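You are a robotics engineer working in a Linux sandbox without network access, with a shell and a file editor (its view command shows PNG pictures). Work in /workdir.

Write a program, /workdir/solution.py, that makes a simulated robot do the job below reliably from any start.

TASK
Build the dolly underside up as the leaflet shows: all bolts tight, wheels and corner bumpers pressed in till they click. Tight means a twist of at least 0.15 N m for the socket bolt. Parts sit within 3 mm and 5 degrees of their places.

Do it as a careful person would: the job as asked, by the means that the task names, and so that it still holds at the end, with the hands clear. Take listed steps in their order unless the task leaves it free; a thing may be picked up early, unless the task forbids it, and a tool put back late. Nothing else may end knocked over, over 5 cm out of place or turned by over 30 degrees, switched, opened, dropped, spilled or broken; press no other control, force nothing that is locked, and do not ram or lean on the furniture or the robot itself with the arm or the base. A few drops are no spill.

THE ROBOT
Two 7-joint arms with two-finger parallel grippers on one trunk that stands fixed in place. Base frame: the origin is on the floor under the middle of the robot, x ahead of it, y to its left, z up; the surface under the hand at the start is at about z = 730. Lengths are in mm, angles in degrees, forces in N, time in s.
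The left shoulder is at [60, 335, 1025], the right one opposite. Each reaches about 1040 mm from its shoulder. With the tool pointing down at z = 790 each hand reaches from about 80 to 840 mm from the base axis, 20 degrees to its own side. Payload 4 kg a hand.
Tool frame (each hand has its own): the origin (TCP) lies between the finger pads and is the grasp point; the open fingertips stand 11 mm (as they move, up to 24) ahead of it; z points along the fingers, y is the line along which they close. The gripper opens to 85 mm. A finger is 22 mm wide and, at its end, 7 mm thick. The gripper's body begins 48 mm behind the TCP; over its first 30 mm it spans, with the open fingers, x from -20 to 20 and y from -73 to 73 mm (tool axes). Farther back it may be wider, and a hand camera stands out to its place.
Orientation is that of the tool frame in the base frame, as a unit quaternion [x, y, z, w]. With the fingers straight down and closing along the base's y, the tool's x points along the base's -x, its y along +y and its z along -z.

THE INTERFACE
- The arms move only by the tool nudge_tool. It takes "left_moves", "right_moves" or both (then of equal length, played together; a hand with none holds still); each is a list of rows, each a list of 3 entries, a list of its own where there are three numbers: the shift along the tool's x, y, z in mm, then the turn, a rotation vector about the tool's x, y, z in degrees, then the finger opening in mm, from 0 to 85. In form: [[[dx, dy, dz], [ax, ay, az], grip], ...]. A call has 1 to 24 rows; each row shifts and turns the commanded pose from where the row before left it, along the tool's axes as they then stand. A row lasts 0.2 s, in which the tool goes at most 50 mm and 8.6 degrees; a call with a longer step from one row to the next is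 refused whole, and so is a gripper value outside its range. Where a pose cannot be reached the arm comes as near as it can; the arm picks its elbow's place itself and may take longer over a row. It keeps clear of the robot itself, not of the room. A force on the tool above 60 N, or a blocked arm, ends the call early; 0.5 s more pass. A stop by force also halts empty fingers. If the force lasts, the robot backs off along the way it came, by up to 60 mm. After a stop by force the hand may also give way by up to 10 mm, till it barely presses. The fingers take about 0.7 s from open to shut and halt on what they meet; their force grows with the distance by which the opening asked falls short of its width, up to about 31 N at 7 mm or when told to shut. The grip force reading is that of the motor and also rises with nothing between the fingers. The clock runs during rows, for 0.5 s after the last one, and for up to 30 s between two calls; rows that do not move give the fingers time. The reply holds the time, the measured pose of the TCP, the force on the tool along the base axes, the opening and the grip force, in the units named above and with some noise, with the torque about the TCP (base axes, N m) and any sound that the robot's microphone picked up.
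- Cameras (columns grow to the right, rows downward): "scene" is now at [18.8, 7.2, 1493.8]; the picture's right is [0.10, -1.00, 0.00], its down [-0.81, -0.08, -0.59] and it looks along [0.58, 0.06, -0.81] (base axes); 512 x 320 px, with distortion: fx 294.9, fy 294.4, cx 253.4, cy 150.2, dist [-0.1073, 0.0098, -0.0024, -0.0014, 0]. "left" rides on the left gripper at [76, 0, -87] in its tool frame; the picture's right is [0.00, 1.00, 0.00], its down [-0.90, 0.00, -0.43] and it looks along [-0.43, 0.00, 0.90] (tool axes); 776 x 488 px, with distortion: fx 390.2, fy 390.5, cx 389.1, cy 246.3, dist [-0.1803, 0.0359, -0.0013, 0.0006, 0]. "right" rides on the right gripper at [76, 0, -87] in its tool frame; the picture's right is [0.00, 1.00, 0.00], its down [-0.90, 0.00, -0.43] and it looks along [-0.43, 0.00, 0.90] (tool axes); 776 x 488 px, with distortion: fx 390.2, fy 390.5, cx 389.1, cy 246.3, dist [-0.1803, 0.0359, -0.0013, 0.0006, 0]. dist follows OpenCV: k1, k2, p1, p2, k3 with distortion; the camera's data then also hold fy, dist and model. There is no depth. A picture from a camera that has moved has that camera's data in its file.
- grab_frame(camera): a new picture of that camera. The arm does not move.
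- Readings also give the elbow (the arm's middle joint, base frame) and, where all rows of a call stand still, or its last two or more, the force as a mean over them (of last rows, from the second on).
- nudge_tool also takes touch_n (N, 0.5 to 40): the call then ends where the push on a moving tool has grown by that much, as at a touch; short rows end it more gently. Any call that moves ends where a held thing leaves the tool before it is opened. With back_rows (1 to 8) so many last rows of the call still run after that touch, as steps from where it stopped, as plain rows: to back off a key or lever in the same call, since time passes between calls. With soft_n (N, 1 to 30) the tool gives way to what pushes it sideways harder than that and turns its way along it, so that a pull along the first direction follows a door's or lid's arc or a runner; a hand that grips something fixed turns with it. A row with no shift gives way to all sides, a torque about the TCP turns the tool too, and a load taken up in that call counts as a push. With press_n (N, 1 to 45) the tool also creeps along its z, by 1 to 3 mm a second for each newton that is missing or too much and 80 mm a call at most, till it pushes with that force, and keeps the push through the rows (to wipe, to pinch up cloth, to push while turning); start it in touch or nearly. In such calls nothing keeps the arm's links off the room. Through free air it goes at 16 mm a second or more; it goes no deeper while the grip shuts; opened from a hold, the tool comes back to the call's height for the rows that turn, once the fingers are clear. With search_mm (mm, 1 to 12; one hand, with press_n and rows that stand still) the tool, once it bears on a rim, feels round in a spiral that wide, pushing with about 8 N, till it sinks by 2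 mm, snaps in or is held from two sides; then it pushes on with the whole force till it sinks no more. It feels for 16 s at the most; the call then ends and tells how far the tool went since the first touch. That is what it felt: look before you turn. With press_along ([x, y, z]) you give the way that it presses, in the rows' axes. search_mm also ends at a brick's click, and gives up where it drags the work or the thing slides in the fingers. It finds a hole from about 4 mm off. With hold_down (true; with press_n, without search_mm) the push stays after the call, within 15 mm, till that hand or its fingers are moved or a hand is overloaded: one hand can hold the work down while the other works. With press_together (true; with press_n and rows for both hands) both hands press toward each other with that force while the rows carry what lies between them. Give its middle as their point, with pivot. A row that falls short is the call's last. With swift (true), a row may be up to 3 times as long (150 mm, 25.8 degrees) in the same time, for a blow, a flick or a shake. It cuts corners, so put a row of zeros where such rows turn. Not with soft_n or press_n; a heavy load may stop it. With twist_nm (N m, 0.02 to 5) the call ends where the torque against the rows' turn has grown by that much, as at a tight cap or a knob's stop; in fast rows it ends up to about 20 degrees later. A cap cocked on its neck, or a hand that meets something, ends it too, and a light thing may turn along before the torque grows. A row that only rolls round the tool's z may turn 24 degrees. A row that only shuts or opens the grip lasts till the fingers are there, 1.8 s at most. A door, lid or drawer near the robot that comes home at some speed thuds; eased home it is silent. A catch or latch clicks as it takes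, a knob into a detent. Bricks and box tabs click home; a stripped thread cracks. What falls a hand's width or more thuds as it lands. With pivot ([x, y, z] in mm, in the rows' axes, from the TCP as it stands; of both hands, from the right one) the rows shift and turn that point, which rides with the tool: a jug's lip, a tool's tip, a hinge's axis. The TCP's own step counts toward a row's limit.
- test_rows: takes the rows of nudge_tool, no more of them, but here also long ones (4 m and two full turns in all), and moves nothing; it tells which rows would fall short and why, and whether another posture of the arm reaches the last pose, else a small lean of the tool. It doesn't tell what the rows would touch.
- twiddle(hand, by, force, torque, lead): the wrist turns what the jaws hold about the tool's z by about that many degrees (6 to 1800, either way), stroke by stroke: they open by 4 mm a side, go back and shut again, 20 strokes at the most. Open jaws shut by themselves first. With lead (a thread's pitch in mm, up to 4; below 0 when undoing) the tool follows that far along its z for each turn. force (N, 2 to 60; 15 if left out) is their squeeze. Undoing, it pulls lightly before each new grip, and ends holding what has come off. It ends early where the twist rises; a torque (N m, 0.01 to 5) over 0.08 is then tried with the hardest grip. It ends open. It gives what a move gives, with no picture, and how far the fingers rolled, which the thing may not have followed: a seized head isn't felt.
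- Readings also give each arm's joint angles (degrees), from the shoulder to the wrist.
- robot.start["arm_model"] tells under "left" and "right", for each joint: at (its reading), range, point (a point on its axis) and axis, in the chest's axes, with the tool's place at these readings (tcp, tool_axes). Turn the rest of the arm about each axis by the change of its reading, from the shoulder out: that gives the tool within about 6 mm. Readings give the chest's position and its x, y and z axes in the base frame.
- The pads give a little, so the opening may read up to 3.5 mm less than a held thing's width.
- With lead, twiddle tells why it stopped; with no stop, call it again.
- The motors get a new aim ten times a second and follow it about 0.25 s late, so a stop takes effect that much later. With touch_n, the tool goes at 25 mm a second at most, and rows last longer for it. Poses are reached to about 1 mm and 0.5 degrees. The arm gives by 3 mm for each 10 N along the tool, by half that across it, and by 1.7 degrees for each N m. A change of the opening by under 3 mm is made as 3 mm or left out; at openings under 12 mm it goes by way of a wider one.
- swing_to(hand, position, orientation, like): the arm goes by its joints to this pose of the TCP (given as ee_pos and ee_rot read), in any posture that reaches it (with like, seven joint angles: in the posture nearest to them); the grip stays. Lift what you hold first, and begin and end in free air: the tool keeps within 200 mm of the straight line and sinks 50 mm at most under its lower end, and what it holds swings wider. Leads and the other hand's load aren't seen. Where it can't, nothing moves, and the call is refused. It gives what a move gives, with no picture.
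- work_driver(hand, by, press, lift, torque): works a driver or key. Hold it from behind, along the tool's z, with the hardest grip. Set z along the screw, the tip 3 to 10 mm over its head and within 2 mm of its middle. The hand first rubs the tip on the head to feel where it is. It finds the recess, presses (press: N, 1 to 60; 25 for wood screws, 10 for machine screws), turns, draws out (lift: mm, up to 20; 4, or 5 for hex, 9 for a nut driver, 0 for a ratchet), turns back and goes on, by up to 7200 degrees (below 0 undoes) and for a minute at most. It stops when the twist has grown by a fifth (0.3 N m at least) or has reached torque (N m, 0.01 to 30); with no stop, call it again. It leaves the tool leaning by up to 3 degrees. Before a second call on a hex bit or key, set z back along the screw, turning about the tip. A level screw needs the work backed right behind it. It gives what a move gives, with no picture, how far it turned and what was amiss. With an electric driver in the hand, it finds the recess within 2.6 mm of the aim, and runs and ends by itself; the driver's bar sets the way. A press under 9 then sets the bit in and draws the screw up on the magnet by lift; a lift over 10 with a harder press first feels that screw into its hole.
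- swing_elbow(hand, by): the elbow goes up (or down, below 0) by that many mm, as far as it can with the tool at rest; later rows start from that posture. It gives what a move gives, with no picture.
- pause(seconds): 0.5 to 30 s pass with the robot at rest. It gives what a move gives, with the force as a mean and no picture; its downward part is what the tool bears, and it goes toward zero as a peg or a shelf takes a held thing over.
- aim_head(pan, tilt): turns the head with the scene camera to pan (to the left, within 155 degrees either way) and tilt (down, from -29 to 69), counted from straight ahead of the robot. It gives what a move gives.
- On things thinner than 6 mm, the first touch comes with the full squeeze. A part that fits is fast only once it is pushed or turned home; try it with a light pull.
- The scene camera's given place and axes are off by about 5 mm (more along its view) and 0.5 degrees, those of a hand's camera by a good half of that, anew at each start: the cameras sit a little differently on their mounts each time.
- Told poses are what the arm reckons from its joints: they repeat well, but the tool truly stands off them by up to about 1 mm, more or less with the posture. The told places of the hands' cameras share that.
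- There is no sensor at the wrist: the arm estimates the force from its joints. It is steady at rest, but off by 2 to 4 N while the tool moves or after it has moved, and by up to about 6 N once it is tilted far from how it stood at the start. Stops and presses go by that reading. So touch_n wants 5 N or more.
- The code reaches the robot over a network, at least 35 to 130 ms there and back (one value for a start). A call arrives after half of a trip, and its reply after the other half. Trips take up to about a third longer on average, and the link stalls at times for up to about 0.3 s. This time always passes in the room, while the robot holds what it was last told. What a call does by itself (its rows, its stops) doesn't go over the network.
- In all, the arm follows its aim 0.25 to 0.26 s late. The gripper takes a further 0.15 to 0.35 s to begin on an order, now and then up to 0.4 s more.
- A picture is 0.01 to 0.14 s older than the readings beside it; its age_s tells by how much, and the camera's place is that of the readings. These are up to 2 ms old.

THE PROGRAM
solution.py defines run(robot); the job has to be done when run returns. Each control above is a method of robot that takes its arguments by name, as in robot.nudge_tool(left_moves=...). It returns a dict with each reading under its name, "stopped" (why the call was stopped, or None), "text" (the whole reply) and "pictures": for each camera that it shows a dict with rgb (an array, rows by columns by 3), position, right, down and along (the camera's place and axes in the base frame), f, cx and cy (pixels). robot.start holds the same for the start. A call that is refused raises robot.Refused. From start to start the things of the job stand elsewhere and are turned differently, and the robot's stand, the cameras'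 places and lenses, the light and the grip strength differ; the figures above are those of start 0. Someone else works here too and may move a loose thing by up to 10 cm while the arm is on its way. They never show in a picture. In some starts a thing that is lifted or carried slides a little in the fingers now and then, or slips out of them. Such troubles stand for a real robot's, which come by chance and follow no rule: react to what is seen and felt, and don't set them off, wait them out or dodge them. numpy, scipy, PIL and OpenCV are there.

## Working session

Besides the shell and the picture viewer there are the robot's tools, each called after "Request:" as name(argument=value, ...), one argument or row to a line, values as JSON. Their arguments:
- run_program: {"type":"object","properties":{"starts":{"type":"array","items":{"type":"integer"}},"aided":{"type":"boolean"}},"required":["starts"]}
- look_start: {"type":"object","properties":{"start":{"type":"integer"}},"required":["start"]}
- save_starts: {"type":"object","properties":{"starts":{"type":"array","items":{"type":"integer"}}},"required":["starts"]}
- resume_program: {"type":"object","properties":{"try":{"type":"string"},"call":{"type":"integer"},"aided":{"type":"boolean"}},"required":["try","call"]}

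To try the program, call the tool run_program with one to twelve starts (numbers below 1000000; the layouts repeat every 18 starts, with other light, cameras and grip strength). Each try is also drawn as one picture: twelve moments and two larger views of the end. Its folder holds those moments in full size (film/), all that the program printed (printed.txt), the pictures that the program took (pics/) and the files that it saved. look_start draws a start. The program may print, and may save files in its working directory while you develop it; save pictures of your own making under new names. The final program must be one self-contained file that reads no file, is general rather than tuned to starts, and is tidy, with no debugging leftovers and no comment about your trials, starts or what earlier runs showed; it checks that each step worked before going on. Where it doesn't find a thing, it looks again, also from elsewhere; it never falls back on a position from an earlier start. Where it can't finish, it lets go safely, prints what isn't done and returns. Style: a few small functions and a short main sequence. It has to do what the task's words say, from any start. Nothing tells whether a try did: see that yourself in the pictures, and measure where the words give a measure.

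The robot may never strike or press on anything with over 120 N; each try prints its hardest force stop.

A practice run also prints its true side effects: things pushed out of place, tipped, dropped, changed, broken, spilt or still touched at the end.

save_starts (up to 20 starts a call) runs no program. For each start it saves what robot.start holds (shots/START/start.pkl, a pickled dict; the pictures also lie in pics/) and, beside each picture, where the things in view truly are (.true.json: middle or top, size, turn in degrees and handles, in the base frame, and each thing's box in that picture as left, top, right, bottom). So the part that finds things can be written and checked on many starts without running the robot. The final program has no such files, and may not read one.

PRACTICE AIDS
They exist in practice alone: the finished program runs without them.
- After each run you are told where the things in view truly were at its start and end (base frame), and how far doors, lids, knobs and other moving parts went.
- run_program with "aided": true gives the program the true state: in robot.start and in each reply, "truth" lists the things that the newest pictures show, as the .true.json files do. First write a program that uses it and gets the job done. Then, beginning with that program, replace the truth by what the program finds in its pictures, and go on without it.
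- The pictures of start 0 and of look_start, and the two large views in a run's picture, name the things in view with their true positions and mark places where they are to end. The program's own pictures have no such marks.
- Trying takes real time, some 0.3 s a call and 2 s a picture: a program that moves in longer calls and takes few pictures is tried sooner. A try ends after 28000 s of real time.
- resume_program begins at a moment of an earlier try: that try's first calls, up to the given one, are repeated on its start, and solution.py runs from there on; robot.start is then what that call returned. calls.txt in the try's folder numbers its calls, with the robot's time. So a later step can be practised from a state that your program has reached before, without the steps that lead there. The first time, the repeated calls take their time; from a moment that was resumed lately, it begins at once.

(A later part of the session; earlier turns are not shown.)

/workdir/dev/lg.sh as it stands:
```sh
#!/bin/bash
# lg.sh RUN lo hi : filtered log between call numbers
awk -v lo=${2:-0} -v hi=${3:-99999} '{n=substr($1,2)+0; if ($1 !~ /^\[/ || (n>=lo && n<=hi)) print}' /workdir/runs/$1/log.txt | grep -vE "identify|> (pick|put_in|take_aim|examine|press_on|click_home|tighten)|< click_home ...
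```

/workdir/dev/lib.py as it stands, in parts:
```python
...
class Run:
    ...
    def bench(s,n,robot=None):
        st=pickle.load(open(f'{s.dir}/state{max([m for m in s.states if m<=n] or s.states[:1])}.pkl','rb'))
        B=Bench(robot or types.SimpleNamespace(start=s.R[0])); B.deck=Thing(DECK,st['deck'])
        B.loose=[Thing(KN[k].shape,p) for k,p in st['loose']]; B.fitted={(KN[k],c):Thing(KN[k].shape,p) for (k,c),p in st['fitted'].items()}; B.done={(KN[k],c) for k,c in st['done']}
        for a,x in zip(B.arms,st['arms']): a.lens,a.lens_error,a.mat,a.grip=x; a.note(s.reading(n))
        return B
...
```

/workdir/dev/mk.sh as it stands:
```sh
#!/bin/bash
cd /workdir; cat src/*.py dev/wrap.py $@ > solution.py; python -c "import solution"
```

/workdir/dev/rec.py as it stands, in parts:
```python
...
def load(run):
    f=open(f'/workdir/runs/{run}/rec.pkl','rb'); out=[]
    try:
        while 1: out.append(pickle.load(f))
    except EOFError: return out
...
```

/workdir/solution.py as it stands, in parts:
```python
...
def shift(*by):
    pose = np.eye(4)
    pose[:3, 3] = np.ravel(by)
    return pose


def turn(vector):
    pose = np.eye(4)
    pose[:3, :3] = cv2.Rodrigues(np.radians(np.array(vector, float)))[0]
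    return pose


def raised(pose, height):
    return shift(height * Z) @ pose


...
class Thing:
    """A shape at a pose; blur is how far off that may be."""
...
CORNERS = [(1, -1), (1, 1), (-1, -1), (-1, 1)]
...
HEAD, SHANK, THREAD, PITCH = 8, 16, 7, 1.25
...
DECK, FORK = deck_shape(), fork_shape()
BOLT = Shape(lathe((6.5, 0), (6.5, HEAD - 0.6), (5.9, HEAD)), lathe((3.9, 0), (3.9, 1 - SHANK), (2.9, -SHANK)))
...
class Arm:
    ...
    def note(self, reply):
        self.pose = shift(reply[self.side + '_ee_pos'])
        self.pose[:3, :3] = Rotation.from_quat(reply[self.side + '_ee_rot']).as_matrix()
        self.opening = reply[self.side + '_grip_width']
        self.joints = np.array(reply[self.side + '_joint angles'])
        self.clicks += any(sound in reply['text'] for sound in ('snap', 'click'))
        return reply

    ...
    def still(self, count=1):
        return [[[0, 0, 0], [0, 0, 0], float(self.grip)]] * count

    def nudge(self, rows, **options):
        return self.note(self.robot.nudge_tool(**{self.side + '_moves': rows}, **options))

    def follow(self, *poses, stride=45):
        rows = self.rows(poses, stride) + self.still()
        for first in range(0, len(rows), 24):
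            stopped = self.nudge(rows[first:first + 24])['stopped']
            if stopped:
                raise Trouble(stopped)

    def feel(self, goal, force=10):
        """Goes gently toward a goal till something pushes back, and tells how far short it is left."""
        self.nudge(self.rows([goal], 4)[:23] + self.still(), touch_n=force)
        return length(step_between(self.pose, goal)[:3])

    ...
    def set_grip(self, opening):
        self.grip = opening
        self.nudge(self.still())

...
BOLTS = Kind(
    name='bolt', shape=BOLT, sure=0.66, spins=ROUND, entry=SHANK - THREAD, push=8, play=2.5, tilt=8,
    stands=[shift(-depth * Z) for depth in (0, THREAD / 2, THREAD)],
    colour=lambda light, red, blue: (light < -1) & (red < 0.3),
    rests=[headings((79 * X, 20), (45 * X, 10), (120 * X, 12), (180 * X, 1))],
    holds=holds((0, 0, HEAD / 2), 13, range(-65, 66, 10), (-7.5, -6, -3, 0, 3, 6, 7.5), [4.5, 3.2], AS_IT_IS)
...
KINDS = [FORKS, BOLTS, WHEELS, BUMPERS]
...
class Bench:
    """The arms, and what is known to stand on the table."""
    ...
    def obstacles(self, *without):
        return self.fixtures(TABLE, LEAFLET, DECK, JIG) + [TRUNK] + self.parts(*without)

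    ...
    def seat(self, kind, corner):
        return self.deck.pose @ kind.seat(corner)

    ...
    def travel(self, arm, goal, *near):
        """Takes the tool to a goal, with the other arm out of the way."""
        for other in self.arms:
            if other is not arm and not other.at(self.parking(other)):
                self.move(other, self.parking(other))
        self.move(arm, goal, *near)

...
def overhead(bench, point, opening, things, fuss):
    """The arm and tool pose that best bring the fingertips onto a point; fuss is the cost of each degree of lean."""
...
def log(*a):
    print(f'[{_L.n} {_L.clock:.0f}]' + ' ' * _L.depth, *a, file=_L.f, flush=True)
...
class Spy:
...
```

```bash
cd /workdir && cat > dev/tr.sh <<'E'
#!/bin/bash
# tr.sh RUNPREFIX [lines]: what led up to each trouble
for d in /workdir/runs/$1*; do r=$(basename $d); echo "== $r"; W=${W:-170} /workdir/dev/lg.sh $r | grep -vE "stock|> recover" | grep -B${2:-5} -E "TROUBLE|Traceback" | head -${3:-60}; done
E
chmod +x dev/tr.sh; dev/tr.sh 015 6 40
```

```text
== 015_start0
[69 97] locate deck 0.80 [-0.2 -0.2 0.3 0.1 0.1 0. ]
[72 104] right {'press_n': 10} [643.6, -53.8, 793.0] F [-2.0, -1.0, 9.6] w 31.3 
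[73 109] right {'press_n': 10} [644.4, -53.7, 793.1] F [-1.4, -1.3, 9.1] w 31.3 
[81 115] < seated fork True 2 0.75 [0.7 0.6 -0.6 0.1 0.2 0.3] 0.75 0.38 0.32 0.75 0.75 0.75
[81 115] > install fork (1,1)
[81 115] < choose Plan(left 2.4 at [679.6 337.1 764.1] tilt 0>0 w31 hold [-19. 0. 38.3] to [642.9 136.8 755. ])
[90 128] TROUBLE the fork is not where it was
--
[249 377] locate bolt 0.33 [-1.5 -0. 0.6 -0.4 -3.1 0.1]
[249 377] locate deck 0.78 [0.2 1.1 0.7 -0.1 0.1 -0. ]
[252 378] locate bolt 0.34 [-1.6 0.3 -0.2 -0.3 -6.2 0. ]
[252 378] locate deck 0.75 [-0.1 0.6 0.1 -0.1 0.1 0. ]
[255 380] locate bolt 0.61 [0.9 0.5 2.8 -0.4 -10.9 0. ]
[255 380] locate deck 0.74 [0.1 0.7 0.2 -0.1 0. 0. ]
[255 380] TROUBLE the bolt keeps shifting in the hand
--
[364 658] < seated bolt True 2 0.91 [0. -0.7 -5.6 -0.2 -0.1 0. ] 0.42 0.91 0.91
[369 724] twiddle left {'by': 1800} [643.1, -8.8, 787.0] F [0.1, 2.1, -3.6] w 20.5 fingers rolled: 558.0 | strokes: 7 | stopped: the twist at the wrist rose to the torque
[374 734] left {'press_n': 8} [643.3, -8.5, 791.8] F [-1.8, 0.9, 8.0] w 0.0 
[375 735] < press_on -0.36
[375 735] > install bolt (1,1)
[375 735] < choose Plan(left 7.4 at [399.2 -311.4 748. ] tilt 63>15 w13 hold [-6.5 0. 24.9] to [643. 109.9 767. ])
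[375 735] TROUBLE the bolt is not where it was
[425 791] < seated bolt False 4 0.19 [-0.7 -0.9 -1.5 -0.6 -0.8 -0. ] 0.19 0.17 0.18
[425 791] > install bolt (1,1)
[425 791] < choose Plan(left 7.1 at [399.4 -311.4 748.4] tilt 60>15 w13 hold [-6.5 0. 24.9] to [643. 109.9 767. ])
[425 791] TROUBLE the bolt is not where it was
[475 856] < seated bolt False 4 0.18 [1. 1.1 -6.3 0.2 0.2 -0. ] 0.12 0.18 0.18
[475 856] > install bolt (1,1)
[475 856] < choose Plan(left 7.0 at [399.4 -310.8 748.5] tilt 60>15 w13 hold [-6.5 0. 24.9] to [643. 109.9 767. ])
[475 856] TROUBLE the bolt is not where it was
[525 920] < seated bolt False 4 0.15 [0.9 -0.8 -0.4 0.1 0.5 0. ] 0.15 0.13 0.12
[525 920] > install bolt (1,1)
[525 920] < choose Plan(left 7.1 at [399.8 -311.1 748.5] tilt 60>15 w13 hold [-6.5 0. 24.9] to [643. 109.9 767. ])
[525 920] TROUBLE the bolt is not where it was
[575 983] < seated bolt False 4 0.21 [-0.7 -0.9 -1.6 -0.6 -0.7 -0. ] 0.21 0.20 0.18
[575 983] > install bolt (1,1)
[575 983] < choose Plan(left 7.1 at [399.3 -311.4 748.3] tilt 61>15 w13 hold [6.5 0. 24.9] to [643. 109.9 767. ])
[575 983] TROUBLE the bolt is not where it was
[625 1047] < seated bolt False 4 0.17 [1.5 1.2 -5.8 -0.2 0.3 -0. ] 0.16 0.17 0.17
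== 015_start1
[154 234] locate deck 0.65 [1.2 -0.8 0.4 -0.1 -0.1 -0.3]
[157 235] locate fork 0.50 [-0.2 -0. 0.3 -0.3 -0.1 -0.1]
[157 235] locate deck 0.52 [-1.1 -0.7 1. -0.1 -0.1 -0.1]
[160 242] left {'press_n': 10} [616.7, 204.8, 799.8] F [3.8, -0.6, 8.7] w 28.1 
[161 247] left {'press_n': 10} [616.5, 205.0, 798.9] F [3.3, 0.8, 8.9] w 28.1 
[169 253] < seated fork False 2 0.64 [-6.8 -0.4 3.7 -0.4 6.8 -1.4] 0.61 0.50 0.40 0.64 0.49 0.40
[169 253] TROUBLE the fork is not in its seat
--
[236 348] locate deck 0.77 [0.7 -0.8 0.3 0.1 -0.1 -0.1]
[239 355] left {'press_n': 10} [628.2, 203.8, 793.5] F [-1.2, 0.1, 9.0] w 31.2 
[240 359] left {'press_n': 10} [628.3, 203.5, 793.5] F [-1.3, 0.2, 8.9] w 31.2 
[248 365] < seated fork True 2 0.75 [1.3 -1.3 0.1 0. -0. -0.2] 0.75 0.38 0.47 0.75 0.75 0.75
[248 365] > install bolt (1,-1)
[248 365] < choose Plan(left 5.3 at [475.8 -225.2 750.3] tilt 49>15 w13 hold [2. 0. 24.9] to [742.9 41.2 767. ])
[248 365] TROUBLE the bolt is not where it was
== 015_start11
[260 655] right {'press_n': 8} [542.8, 41.6, 791.8] F [-4.1, -2.4, 7.7] w 0.0 
[261 656] < press_on -0.28
[261 656] > install bolt (1,1)
[261 656] < choose Plan(left 7.0 at [282.1 86.2 748.1] tilt 62>15 w13 hold [-6.5 0. 24.9] to [542.6 159.6 766.9])
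[269 670] < examine [282.3 86.6 748.6]/74
[275 680] left {'touch_n': 20} [303.0, 94.6, 788.2] F [0.4, 0.0, -0.9] w 0.0 stop: the held thing left the tool; the commanded pose is now the measured one
[275 680] TROUBLE the part did not come up
--
[446 1245] < press_on -0.42
[446 1245] > install bolt (-1,1)
[446 1245] < choose Plan(right 9.8 at [283.2 -284.3 748.2] tilt 52>25 w13 hold [-4.3 0. 24.7] to [426.6 159.3 767. ])
[454 1255] < examine [284.3 -285.7 748.5]/76
[460 1264] < pick w 12.7 miss [-0.4 0. -0.4]
[462 1266] right {} [312.4, -240.5, 823.1] F [-0.4, -0.1, -0.6] w 0.0 stop: the held thing left the tool; the commanded pose is now the measured one
[462 1266] TROUBLE stop: the held thing left the tool; the commanded pose is now the measured one
--
[629 1654] < examine [334.3 189.6 759.2]/1
[635 1664] < pick w 49.9 miss [-0.2 0. 0.3]
[639 1670] locate wheel 0.82 [-0. 0.9 0. 0.6 0.5 -0.6]
[639 1670] locate deck 0.68 [-0.5 -0.8 -0.3 0. -0. -0. ]
[642 1677] right {'press_n': 10} [532.2, 204.7, 796.5] F [0.1, -5.6, 9.1] w 49.9 
[644 1680] < seated wheel False 0 0.00 [0. 0. 0. -0. 0. 0.] 0.00 0.00
[644 1680] TROUBLE the wheel is not in its seat
--
[702 1754] < press_on -0.19
[702 1754] > install wheel (-1,-1)
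[702 1754] < choose Plan(right 4.9 at [278.3 256.9 759. ] tilt 46>45 w50 hold [0. 0. 12.7] to [426.9 -4.7 789.1])
[710 1764] < examine [279.8 256.9 759.9]/0
[716 1774] < pick w 49.9 miss [0. 0. -0.4]
[718 1778] right {} [351.0, 128.5, 844.5] F [1.2, 2.7, -1.9] w 0.0 stop: the held thing left the tool; the commanded pose is now the measured one
[718 1778] TROUBLE stop: the held thing left the tool; the commanded pose is now the measured one
== 015_start16
[142 203] < seated fork True 2 0.70 [-0.5 0.3 -0.4 0.1 -0.2 0.4] 0.69 0.36 0.39 0.70 0.69 0.70
[142 203] > install fork (-1,1)
[142 203] < choose Plan(right 3.3 at [327.9 343.2 763.8] tilt 10>10 w31 hold [-13.8 0. 41.2] to [427. 186.6 755. ])
[149 216] < examine [327.6 342.7 763.6]/0
[155 225] < pick w 31.3 miss [0.1 0. -0.1]
[157 227] right {} [334.1, 305.2, 839.5] F [-0.3, -0.2, 1.0] w 0.0 stop: the held thing left the tool; the commanded pose is now the measured one
[157 227] TROUBLE stop: the held thing left the tool; the commanded pose is now the measured one
--
[632 1574] > install bumper (1,-1)
[632 1574] < choose Plan(right 3.9 at [539.9 -289.9 751. ] tilt 4>0 w34 hold [0. 0. 20.] to [583.2 -42.2 768.2])
[640 1587] < examine [539.7 -290.1 750.8]/3
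[646 1597] < pick w 32.0 miss [0.7 0. 0.8]
[647 1597] test_rows right hand would fall short: row 10, 11, 12 (row 10: joint 1 at its end (1 is at the shoulder); short by 10.0 mm and 0.0 degrees; another posture of 
[649 1599] REFUSED swing_to it found no way there; nothing moved
[649 1599] TROUBLE it found no way there; nothing moved
== 015_start2
[264 582] < seated bolt True 2 0.90 [0.4 -0.9 -6.4 -0. -0.7 0.2] 0.35 0.37 0.90
[269 645] twiddle left {'by': 1800} [740.3, 41.8, 791.6] F [-0.4, 0.3, -0.1] w 0.0 fingers rolled: 231.0 | strokes: 7 | stopped: the grip shut on nothing
[276 649] < seated bolt True 2 0.93 [0.3 -1.1 -6.5 -0.1 -0. -0.1] 0.40 0.34 0.93
[281 715] twiddle left {'by': 1800} [741.5, 40.4, 788.1] F [-0.5, 0.5, -0.5] w 18.7 fingers rolled: 441.0 | strokes: 7
[288 721] < seated bolt True 2 0.90 [0.4 -0.6 -7.2 -0. 0.2 0.1] 0.45 0.88 0.90
[293 790] twiddle left {'by': 1800} [741.0, 41.7, 787.7] F [-0.2, 0.3, -1.5] w 18.7 fingers rolled: 353.0 | strokes: 9
[294 791] TROUBLE the bolt does not get tight
== 015_start6
[378 1023] right {'press_n': 8} [582.2, 40.5, 785.1] F [0.8, -3.2, 7.5] w 12.4 
[379 1028] right {'press_n': 8, 'search_mm': 3} [581.0, 38.2, 785.1] F [-0.2, -1.1, 1.9] w 11.5 went: [-1.0, -2.3, -0.3] | stop: it sank and bears again, or is held from 
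[383 1031] locate bolt 0.73 [0.7 -0. 1.1 0.1 -0.1 0.1]
[383 1031] locate deck 0.68 [0.9 -0.4 0.2 -0.3 -0.1 -0. ]
[386 1038] right {'press_n': 8} [583.0, 38.9, 785.6] F [-1.9, -3.1, 7.5] w 11.5 
[387 1044] right {'press_n': 8, 'search_mm': 5} [582.2, 38.0, 785.1] F [-0.5, -0.2, 1.6] w 11.5 went: [-0.8, -0.8, -0.2] | stop: it sank and bears again, or is held from 
[388 1045] TROUBLE the bolt does not go in
```

```bash
cd /workdir && W=200 dev/lg.sh 015_start2 215 375 | grep -v stock; echo; dev/lg.sh 015_start1 300 400 | grep -E "twiddle|seated|press_on"; echo; dev/lg.sh 015_start6 362 390; echo; dev/lg.sh 015_start1 140 160; python - <<'E'
import sys; sys.path.insert(0,'dev'); from rec import load
R=load('015_start16')
for n in list(range(560,650,8))+[646,648]:
    d=R[n][2]
    if not isinstance(d,str) and 'right_joint angles' in d: print(n,R[n][0],d['right_ee_pos'],d['right_joint angles'],d['right_elbow'])
print(R[649])
E
```

```text
[216 298] < seated bolt True 2 0.74 [0.6 -1.3 1.7 1. -0.5 -0.1] 0.74 0.50 0.46
[221 374] twiddle left {'by': 1800} [742.8, 41.2, 788.0] F [-0.8, -0.8, -0.7] w 20.9 fingers rolled: 980.0 | strokes: 6
[228 380] < seated bolt True 2 0.81 [0.8 -0.7 -2.7 -0.3 0.1 -0.4] 0.80 0.81 0.53
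[233 443] twiddle left {'by': 1800} [742.1, 41.4, 789.2] F [-1.4, 0.0, -0.3] w 18.7 fingers rolled: 800.0 | strokes: 5
[240 449] < seated bolt True 2 0.76 [0.3 -1.2 -4.5 0.4 -0.3 -0.2] 0.40 0.76 0.75
[245 505] twiddle left {'by': 1800} [740.9, 41.0, 792.1] F [-1.5, -1.0, 0.4] w 0.0 fingers rolled: 402.0 | strokes: 4 | stopped: the grip shut on nothing
[252 510] < seated bolt True 2 0.90 [0.3 -1. -6.3 0.3 -0. 0.1] 0.42 0.87 0.90
[257 576] twiddle left {'by': 1800} [741.7, 41.8, 788.6] F [-0.9, 1.2, -2.2] w 18.7 fingers rolled: 621.0 | strokes: 6
[264 582] < seated bolt True 2 0.90 [0.4 -0.9 -6.4 -0. -0.7 0.2] 0.35 0.37 0.90
[269 645] twiddle left {'by': 1800} [740.3, 41.8, 791.6] F [-0.4, 0.3, -0.1] w 0.0 fingers rolled: 231.0 | strokes: 7 | stopped: the grip shut on nothing
[276 649] < seated bolt True 2 0.93 [0.3 -1.1 -6.5 -0.1 -0. -0.1] 0.40 0.34 0.93
[281 715] twiddle left {'by': 1800} [741.5, 40.4, 788.1] F [-0.5, 0.5, -0.5] w 18.7 fingers rolled: 441.0 | strokes: 7
[288 721] < seated bolt True 2 0.90 [0.4 -0.6 -7.2 -0. 0.2 0.1] 0.45 0.88 0.90
[293 790] twiddle left {'by': 1800} [741.0, 41.7, 787.7] F [-0.2, 0.3, -1.5] w 18.7 fingers rolled: 353.0 | strokes: 9
[294 791] TROUBLE the bolt does not get tight
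[294 791] > recover bolt (1,-1) 0
[344 841] < seated bolt True 4 0.76 [-0.3 -0.6 -7. 0.3 0.1 0.1] 0.60 0.70 0.76
[344 841] > install bolt (1,-1)
[352 862] < seated bolt True 2 0.97 [0.3 -0.8 -7. 0. 0.1 0. ] 0.42 0.95 0.97
[357 932] twiddle left {'by': 1800} [741.1, 41.2, 788.6] F [-1.5, -0.5, -2.3] w 18.7 fingers rolled: 780.0 | strokes: 5
[364 938] < seated bolt True 2 0.91 [-0.2 -0.7 -6.7 -0.2 -0.5 0.3] 0.39 0.91 0.91
[369 986] twiddle left {'by': 1800} [740.8, 41.4, 788.1] F [-1.3, 0.4, -1.7] w 18.7 fingers rolled: 356.0 | strokes: 4 | stopped: the twist at the wrist rose to the torque asked for
[374 996] left {'press_n': 8} [740.4, 42.8, 791.8] F [-5.5, 1.5, 8.0] w 0.0 
[375 997] < press_on -1.28
[375 997] > install bolt (1,1)
[375 997] < choose Plan(right 7.6 at [544.2 26.7 748.2] tilt 12>65 w13 hold [-6.6 0. 22.8] to [742.2 159.7 767. ])

[326 482] < seated bolt True 2 0.82 [0.6 -1. 1.1 0.2 -0.5 -0.1] 0.82 0.55 0.51
[331 558] twiddle left {'by': 1800} [742.8, 41.3, 787.7] F [0.7, -0.9, -1.1] w 20.8 fingers rolled: 980.0 | strokes: 6
[338 565] < seated bolt True 2 0.84 [0.7 -0.4 -2.7 -0.6 0.2 -0. ] 0.84 0.84 0.64
[343 641] twiddle left {'by': 1800} [742.5, 41.4, 788.2] F [0.7, -0.4, 0.5] w 18.8 fingers rolled: 980.0 | strokes: 6
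[350 647] < seated bolt True 2 0.84 [1. -0.2 -6.8 -0.6 -0.5 0. ] 0.47 0.82 0.84
[355 689] twiddle left {'by': 1800} [742.2, 41.2, 788.1] F [0.6, 0.1, -0.1] w 20.4 fingers rolled: 222.0 | strokes: 4 | stopped: the twist at the wrist rose to the torque asked for
[361 700] < press_on -1.43
[392 754] < seated bolt True 2 0.77 [0.5 -0.3 1.5 -0.2 0.5 0.1] 0.77 0.50 0.49
[397 831] twiddle left {'by': 1800} [743.4, 159.4, 787.1] F [1.6, -0.3, 0.3] w 19.6 fingers rolled: 960.0 | strokes: 6

[366 1002] < examine [466.2 -301.1 749. ]/75
[372 1011] < pick w 12.8 miss [-0. 0. 0.3]
[375 1016] locate bolt 0.78 [0.8 -0.4 0.5 -0.1 1.6 -0.2]
[375 1016] locate deck 0.70 [0.4 -0.6 0.2 -0.3 -0.2 0.2]
[378 1023] right {'press_n': 8} [582.2, 40.5, 785.1] F [0.8, -3.2, 7.5] w 12.4 
[379 1028] right {'press_n': 8, 'search_mm': 3} [581.0, 38.2, 785.1] F [-0.2, -1.1, 1.9] w 11.5 went: [-1.0, -2.3, -0.3] | stop: it sank and bears again, or is held from two sides; the commanded pose 
[383 1031] locate bolt 0.73 [0.7 -0. 1.1 0.1 -0.1 0.1]
[383 1031] locate deck 0.68 [0.9 -0.4 0.2 -0.3 -0.1 -0. ]
[386 1038] right {'press_n': 8} [583.0, 38.9, 785.6] F [-1.9, -3.1, 7.5] w 11.5 
[387 1044] right {'press_n': 8, 'search_mm': 5} [582.2, 38.0, 785.1] F [-0.5, -0.2, 1.6] w 11.5 went: [-0.8, -0.8, -0.2] | stop: it sank and bears again, or is held from two sides; the commanded pose 
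[388 1045] TROUBLE the bolt does not go in
[388 1045] > recover bolt (-1,1) 0
[388 1045] > lay_down right [447.1 11.7 748.7]

[145 220] < examine [857.6 373.5 752.2]/1
[151 229] < pick w 28.1 miss [-0.4 0. -0.2]
[154 234] locate fork 0.50 [-2.1 0.1 3.4 -1.4 4. -0.6]
[154 234] locate deck 0.65 [1.2 -0.8 0.4 -0.1 -0.1 -0.3]
[157 235] locate fork 0.50 [-0.2 -0. 0.3 -0.3 -0.1 -0.1]
[157 235] locate deck 0.52 [-1.1 -0.7 1. -0.1 -0.1 -0.1]
[160 242] left {'press_n': 10} [616.7, 204.8, 799.8] F [3.8, -0.6, 8.7] w 28.1 
560 nudge_tool [456.8, 251.8, 857.7] [98.5, 68.3, 60.8, 69.6, -16.9, 43.4, -62.6] [11.1, 60.1, 1174.7]
568 nudge_tool [401.8, -499.1, 1031.3] [95.9, -29.9, 95.9, 98.3, 30.2, 79.9, 135.1] [93.2, -532.2, 1393.0]
584 nudge_tool [401.8, -499.1, 1031.4] [95.9, -29.9, 95.8, 98.3, 30.2, 80.0, 135.0] [93.2, -532.2, 1393.0]
592 nudge_tool [401.8, -499.0, 1031.4] [95.9, -29.9, 95.8, 98.3, 30.2, 80.0, 135.0] [93.2, -532.2, 1393.0]
600 nudge_tool [401.3, -499.0, 1031.6] [95.9, -30.0, 95.8, 98.3, 30.3, 80.0, 135.0] [93.0, -531.9, 1393.1]
632 nudge_tool [401.6, -499.1, 1031.4] [95.9, -30.0, 95.8, 98.2, 30.3, 80.0, 134.9] [92.9, -532.8, 1392.1]
648 nudge_tool [463.9, -290.2, 959.9] [136.9, -33.3, 107.1, 104.4, 37.3, 68.7, 110.2] [234.0, -473.9, 1379.9]
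646 nudge_tool [540.0, -289.6, 791.8] [151.2, -54.0, 124.9, 101.6, 57.4, 55.6, 100.4] [363.1, -478.9, 1276.0]
648 nudge_tool [463.9, -290.2, 959.9] [136.9, -33.3, 107.1, 104.4, 37.3, 68.7, 110.2] [234.0, -473.9, 1379.9]
('swing_to', {'hand': 'right', 'position': [465.08351122884966, -41.620211090119, 960.0635571951678], 'like': [8.227313421889674, 36.99833423065196, -48.29622501875981, 82.35279072039214, 28.072934364745176, 73.09224685977182, -118.85527012224287], 'orientation': [0.866215878755079, -0.49966959254276083, 0.0005715581094996164, -0.00015166425180540734]}, 'it found no way there; nothing moved')
```

```bash
cd /workdir && python - <<'E'
import sys,glob; sys.path.insert(0,'dev'); from rec import load
import numpy as np
for run in sorted(glob.glob('runs/015*'))+['runs/014_start3']:
    R=load(run[5:]); out=[]
    for s in ('left','right'):
        J=np.array([[n]+d[s+'_joint angles'] for n,(_,_,d) in enumerate(R[1:],1) if not isinstance(d,str) and 'left_ee_pos' in d])
        out.append(f'{s} j2min {J[:,2].min():.0f} j3max {J[:,3].max():.0f} n(j3>10) {(J[:,3]>10).sum()}')
    print(run,out,'swings',sum(x[0]=='swing_to' for x in R[1:]))
R=load('015_start16'); last=None
for n in range(500,570):
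    d=R[n][2]
    if R[n][0] in('nudge_tool','swing_to') and not isinstance(d,str):
        j=np.array(d['right_joint angles'])
        if last is None or abs(j-last).max()>8: print(n,R[n][0],np.round(d['right_ee_pos']),np.round(j),np.round(d['right_elbow'])); last=j
E
```

```text
runs/015_start0 ['left j2min 12 j3max -4 n(j3>10) 0', 'right j2min 15 j3max 5 n(j3>10) 0'] swings 3
runs/015_start1 ['left j2min 12 j3max 54 n(j3>10) 39', 'right j2min 3 j3max 25 n(j3>10) 23'] swings 3
runs/015_start11 ['left j2min 5 j3max 57 n(j3>10) 43', 'right j2min 1 j3max 44 n(j3>10) 144'] swings 3
runs/015_start16 ['left j2min 12 j3max 44 n(j3>10) 34', 'right j2min -61 j3max 127 n(j3>10) 192'] swings 6
runs/015_start2 ['left j2min 12 j3max 60 n(j3>10) 22', 'right j2min 3 j3max 54 n(j3>10) 195'] swings 3
runs/015_start6 ['left j2min -72 j3max 133 n(j3>10) 96', 'right j2min 11 j3max 61 n(j3>10) 10'] swings 3
runs/014_start3 ['left j2min 8 j3max 56 n(j3>10) 90', 'right j2min 9 j3max 48 n(j3>10) 27'] swings 2
500 nudge_tool [ 401. -500. 1030.] [-18.  11.  11.  98.  -2.  72. 169.] [ 136. -360. 1438.]
535 nudge_tool [321. 352. 886.] [ 83.  45.  17.  93.  48.  -2. 114.] [ 101.  -36. 1323.]
539 nudge_tool [298. 397. 824.] [ 89.  55.  22.  85.  48.  -3. 107.] [  71.   16. 1263.]
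542 nudge_tool [314. 431. 808.] [ 83.  60.  13.  74.  51.   6. 108.] [ 108.   30. 1237.]
548 nudge_tool [475. 267. 844.] [ 92.  62.  50.  76. -16.  27.   2.] [  53.   44. 1217.]
549 nudge_tool [534. 207. 844.] [ 93.  72.  68.  74. -35.  37. -44.] [  46.   71. 1151.]
560 nudge_tool [457. 252. 858.] [ 98.  68.  61.  70. -17.  43. -63.] [  11.   60. 1175.]
563 nudge_tool [ 402. -500. 1032.] [ 96. -30.  96.  98.  30.  80. 135.] [  94. -532. 1392.]
```

```bash
cd /workdir && cat > dev/resume.py <<'E'
# resume.py RUN CALL [extra.py]: builds a solution.py that takes up the state of a recorded try
import sys,pickle,glob,base64,os,numpy as np
sys.path.insert(0,'/workdir/dev'); from rec import load
run,n=sys.argv[1],int(sys.argv[2]); R=load(run); d=f'/workdir/runs/{run}'
m=max(k for k in (int(f.split('state')[-1][:-4]) for f in glob.glob(d+'/state*.pkl')) if k<=n)
st=pickle.load(open(f'{d}/state{m}.pkl','rb')); st['start']={k:v for k,v in R[0].items() if k!='truth'}
for p in st['start']['pictures'].values(): p['rgb']=np.zeros((8,8,3),np.uint8)
open('/workdir/dev/_res.py','w').write(f'''
import base64
_ST=pickle.loads(base64.b64decode({base64.b64encode(pickle.dumps(st))!r}))
_spy=Spy.__init__
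def _init(s,robot): _spy(s,robot); s.now=robot.start; s.start=_ST['start']
Spy.__init__=_init
def _restore(B):
    KN={{k.name:k for k in KINDS}}; B.deck=Thing(DECK,_ST['deck'])
    B.loose=[Thing(KN[k].shape,p) for k,p in _ST['loose']]; B.fitted={{(KN[k],c):Thing(KN[k].shape,p) for (k,c),p in _ST['fitted'].items()}}; B.done={{(KN[k],c) for k,c in _ST['done']}}
    now=B.robot.pause(seconds=0.5)
    for a,x in zip(B.arms,_ST['arms']): a.lens,a.lens_error,a.mat,_=x; a.note(now); a.grip=min(a.opening,85)
Bench.set_up=_restore
_install=install
def install(bench,kind,corner):
    if (kind,corner) not in bench.done: _install(bench,kind,corner)
''')
os.system('/workdir/dev/mk.sh dev/_res.py '+' '.join(sys.argv[3:])); print('state',m)
E
cat > dev/x1.py <<'E'
def build(bench):
    c=CORNERS[0]; bolt=bench.fitted[BOLTS,c]=Thing(BOLT,raised(bench.seat(BOLTS,c),-THREAD))
    bench.loose=[p for p in bench.loose]
    plate=bench.seat(BOLTS,c)[:3,3]-THREAD*Z
    arm,tool=overhead(bench,plate+3*Z,13,bench.obstacles(bolt),3)
    tool=shift(.3,-.9,0)@tool
    for dz in (0,-1,-2,-3):
      for roll in (-40,50):
        grip=raised(tool,dz)@turn(roll*Z)
        arm.grip=20; bench.travel(arm,raised(grip,20),bolt); arm.feel(raised(grip,8)); arm.feel(grip)
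        d=arm.nudge(arm.still(3)); log('dz',dz,'roll',roll,arm.pose[:3,3],d['left_wrist_force'],d['left_torque'])
        arm.set_grip(0); out=[]
        for i in range(6):
            d=arm.nudge([[[0,0,0],[0,0,5],0]]*2+arm.still(1)); out.append((round(np.dot(d['left_torque'],arm.pose[:3,2]),2),d['left_grip_width'],round(arm.pose[2,3],1)))
        log(' '.join(f'{a} {b} {c};' for a,b,c in out),d['left_grasp_force'])
        arm.set_grip(20); arm.follow(raised(arm.pose,20))
    arm.set_grip(0); out=[]
    for i in range(4):
        d=arm.nudge([[[0,0,0],[0,0,5],0]]*2+arm.still(1)); out.append(round(np.dot(d['left_torque'],arm.pose[:3,2]),2))
    log('air',*out)
E
python dev/resume.py 015_start2 252 dev/x1.py; sed -n 250,256p runs/015_start2/calls.txt | cut -c1-150
```

```text
state 190
250 509.2 s test_rows
251 510.5 s nudge_tool
252 510.6 s grab_frame
253 510.8 s test_rows
254 512.1 s nudge_tool
255 513.5 s nudge_tool
256 514.8 s nudge_tool
```

```bash
cd /workdir; ls; wc -l src/*.py; cat dev/x1.py; cat dev/mk.sh; ls runs 2>/dev/null | tail -20
```

```text
bak
dev
pics
runs
shots
solution.py
src
start0
view
  173 src/a_geom.py
   83 src/b_parts.py
  137 src/c_view.py
  150 src/d_arm.py
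   66 src/e_kinds.py
  123 src/f_find.py
  176 src/g_bench.py
  103 src/h_plan.py
  249 src/i_steps.py
 1260 total
def build(bench):
    c=CORNERS[0]; bolt=bench.fitted[BOLTS,c]=Thing(BOLT,raised(bench.seat(BOLTS,c),-THREAD))
    bench.loose=[p for p in bench.loose]
    plate=bench.seat(BOLTS,c)[:3,3]-THREAD*Z
    arm,tool=overhead(bench,plate+3*Z,13,bench.obstacles(bolt),3)
    tool=shift(.3,-.9,0)@tool
    for dz in (0,-1,-2,-3):
      for roll in (-40,50):
        grip=raised(tool,dz)@turn(roll*Z)
        arm.grip=20; bench.travel(arm,raised(grip,20),bolt); arm.feel(raised(grip,8)); arm.feel(grip)
        d=arm.nudge(arm.still(3)); log('dz',dz,'roll',roll,arm.pose[:3,3],d['left_wrist_force'],d['left_torque'])
        arm.set_grip(0); out=[]
        for i in range(6):
            d=arm.nudge([[[0,0,0],[0,0,5],0]]*2+arm.still(1)); out.append((round(np.dot(d['left_torque'],arm.pose[:3,2]),2),d['left_grip_width'],round(arm.pose[2,3],1)))
        log(' '.join(f'{a} {b} {c};' for a,b,c in out),d['left_grasp_force'])
        arm.set_grip(20); arm.follow(raised(arm.pose,20))
    arm.set_grip(0); out=[]
    for i in range(4):
        d=arm.nudge([[[0,0,0],[0,0,5],0]]*2+arm.still(1)); out.append(round(np.dot(d['left_torque'],arm.pose[:3,2]),2))
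    log('air',*out)
#!/bin/bash
cd /workdir; cat src/*.py dev/wrap.py $@ > solution.py; python -c "import solution"
012_start2
012_start3
012_start4
012_start5
012_start6
012_start7
012_start8
012_start9
013_start0
013_start3
014_start0
014_start1
014_start2
014_start3
015_start0
015_start1
015_start11
015_start16
015_start2
015_start6
```

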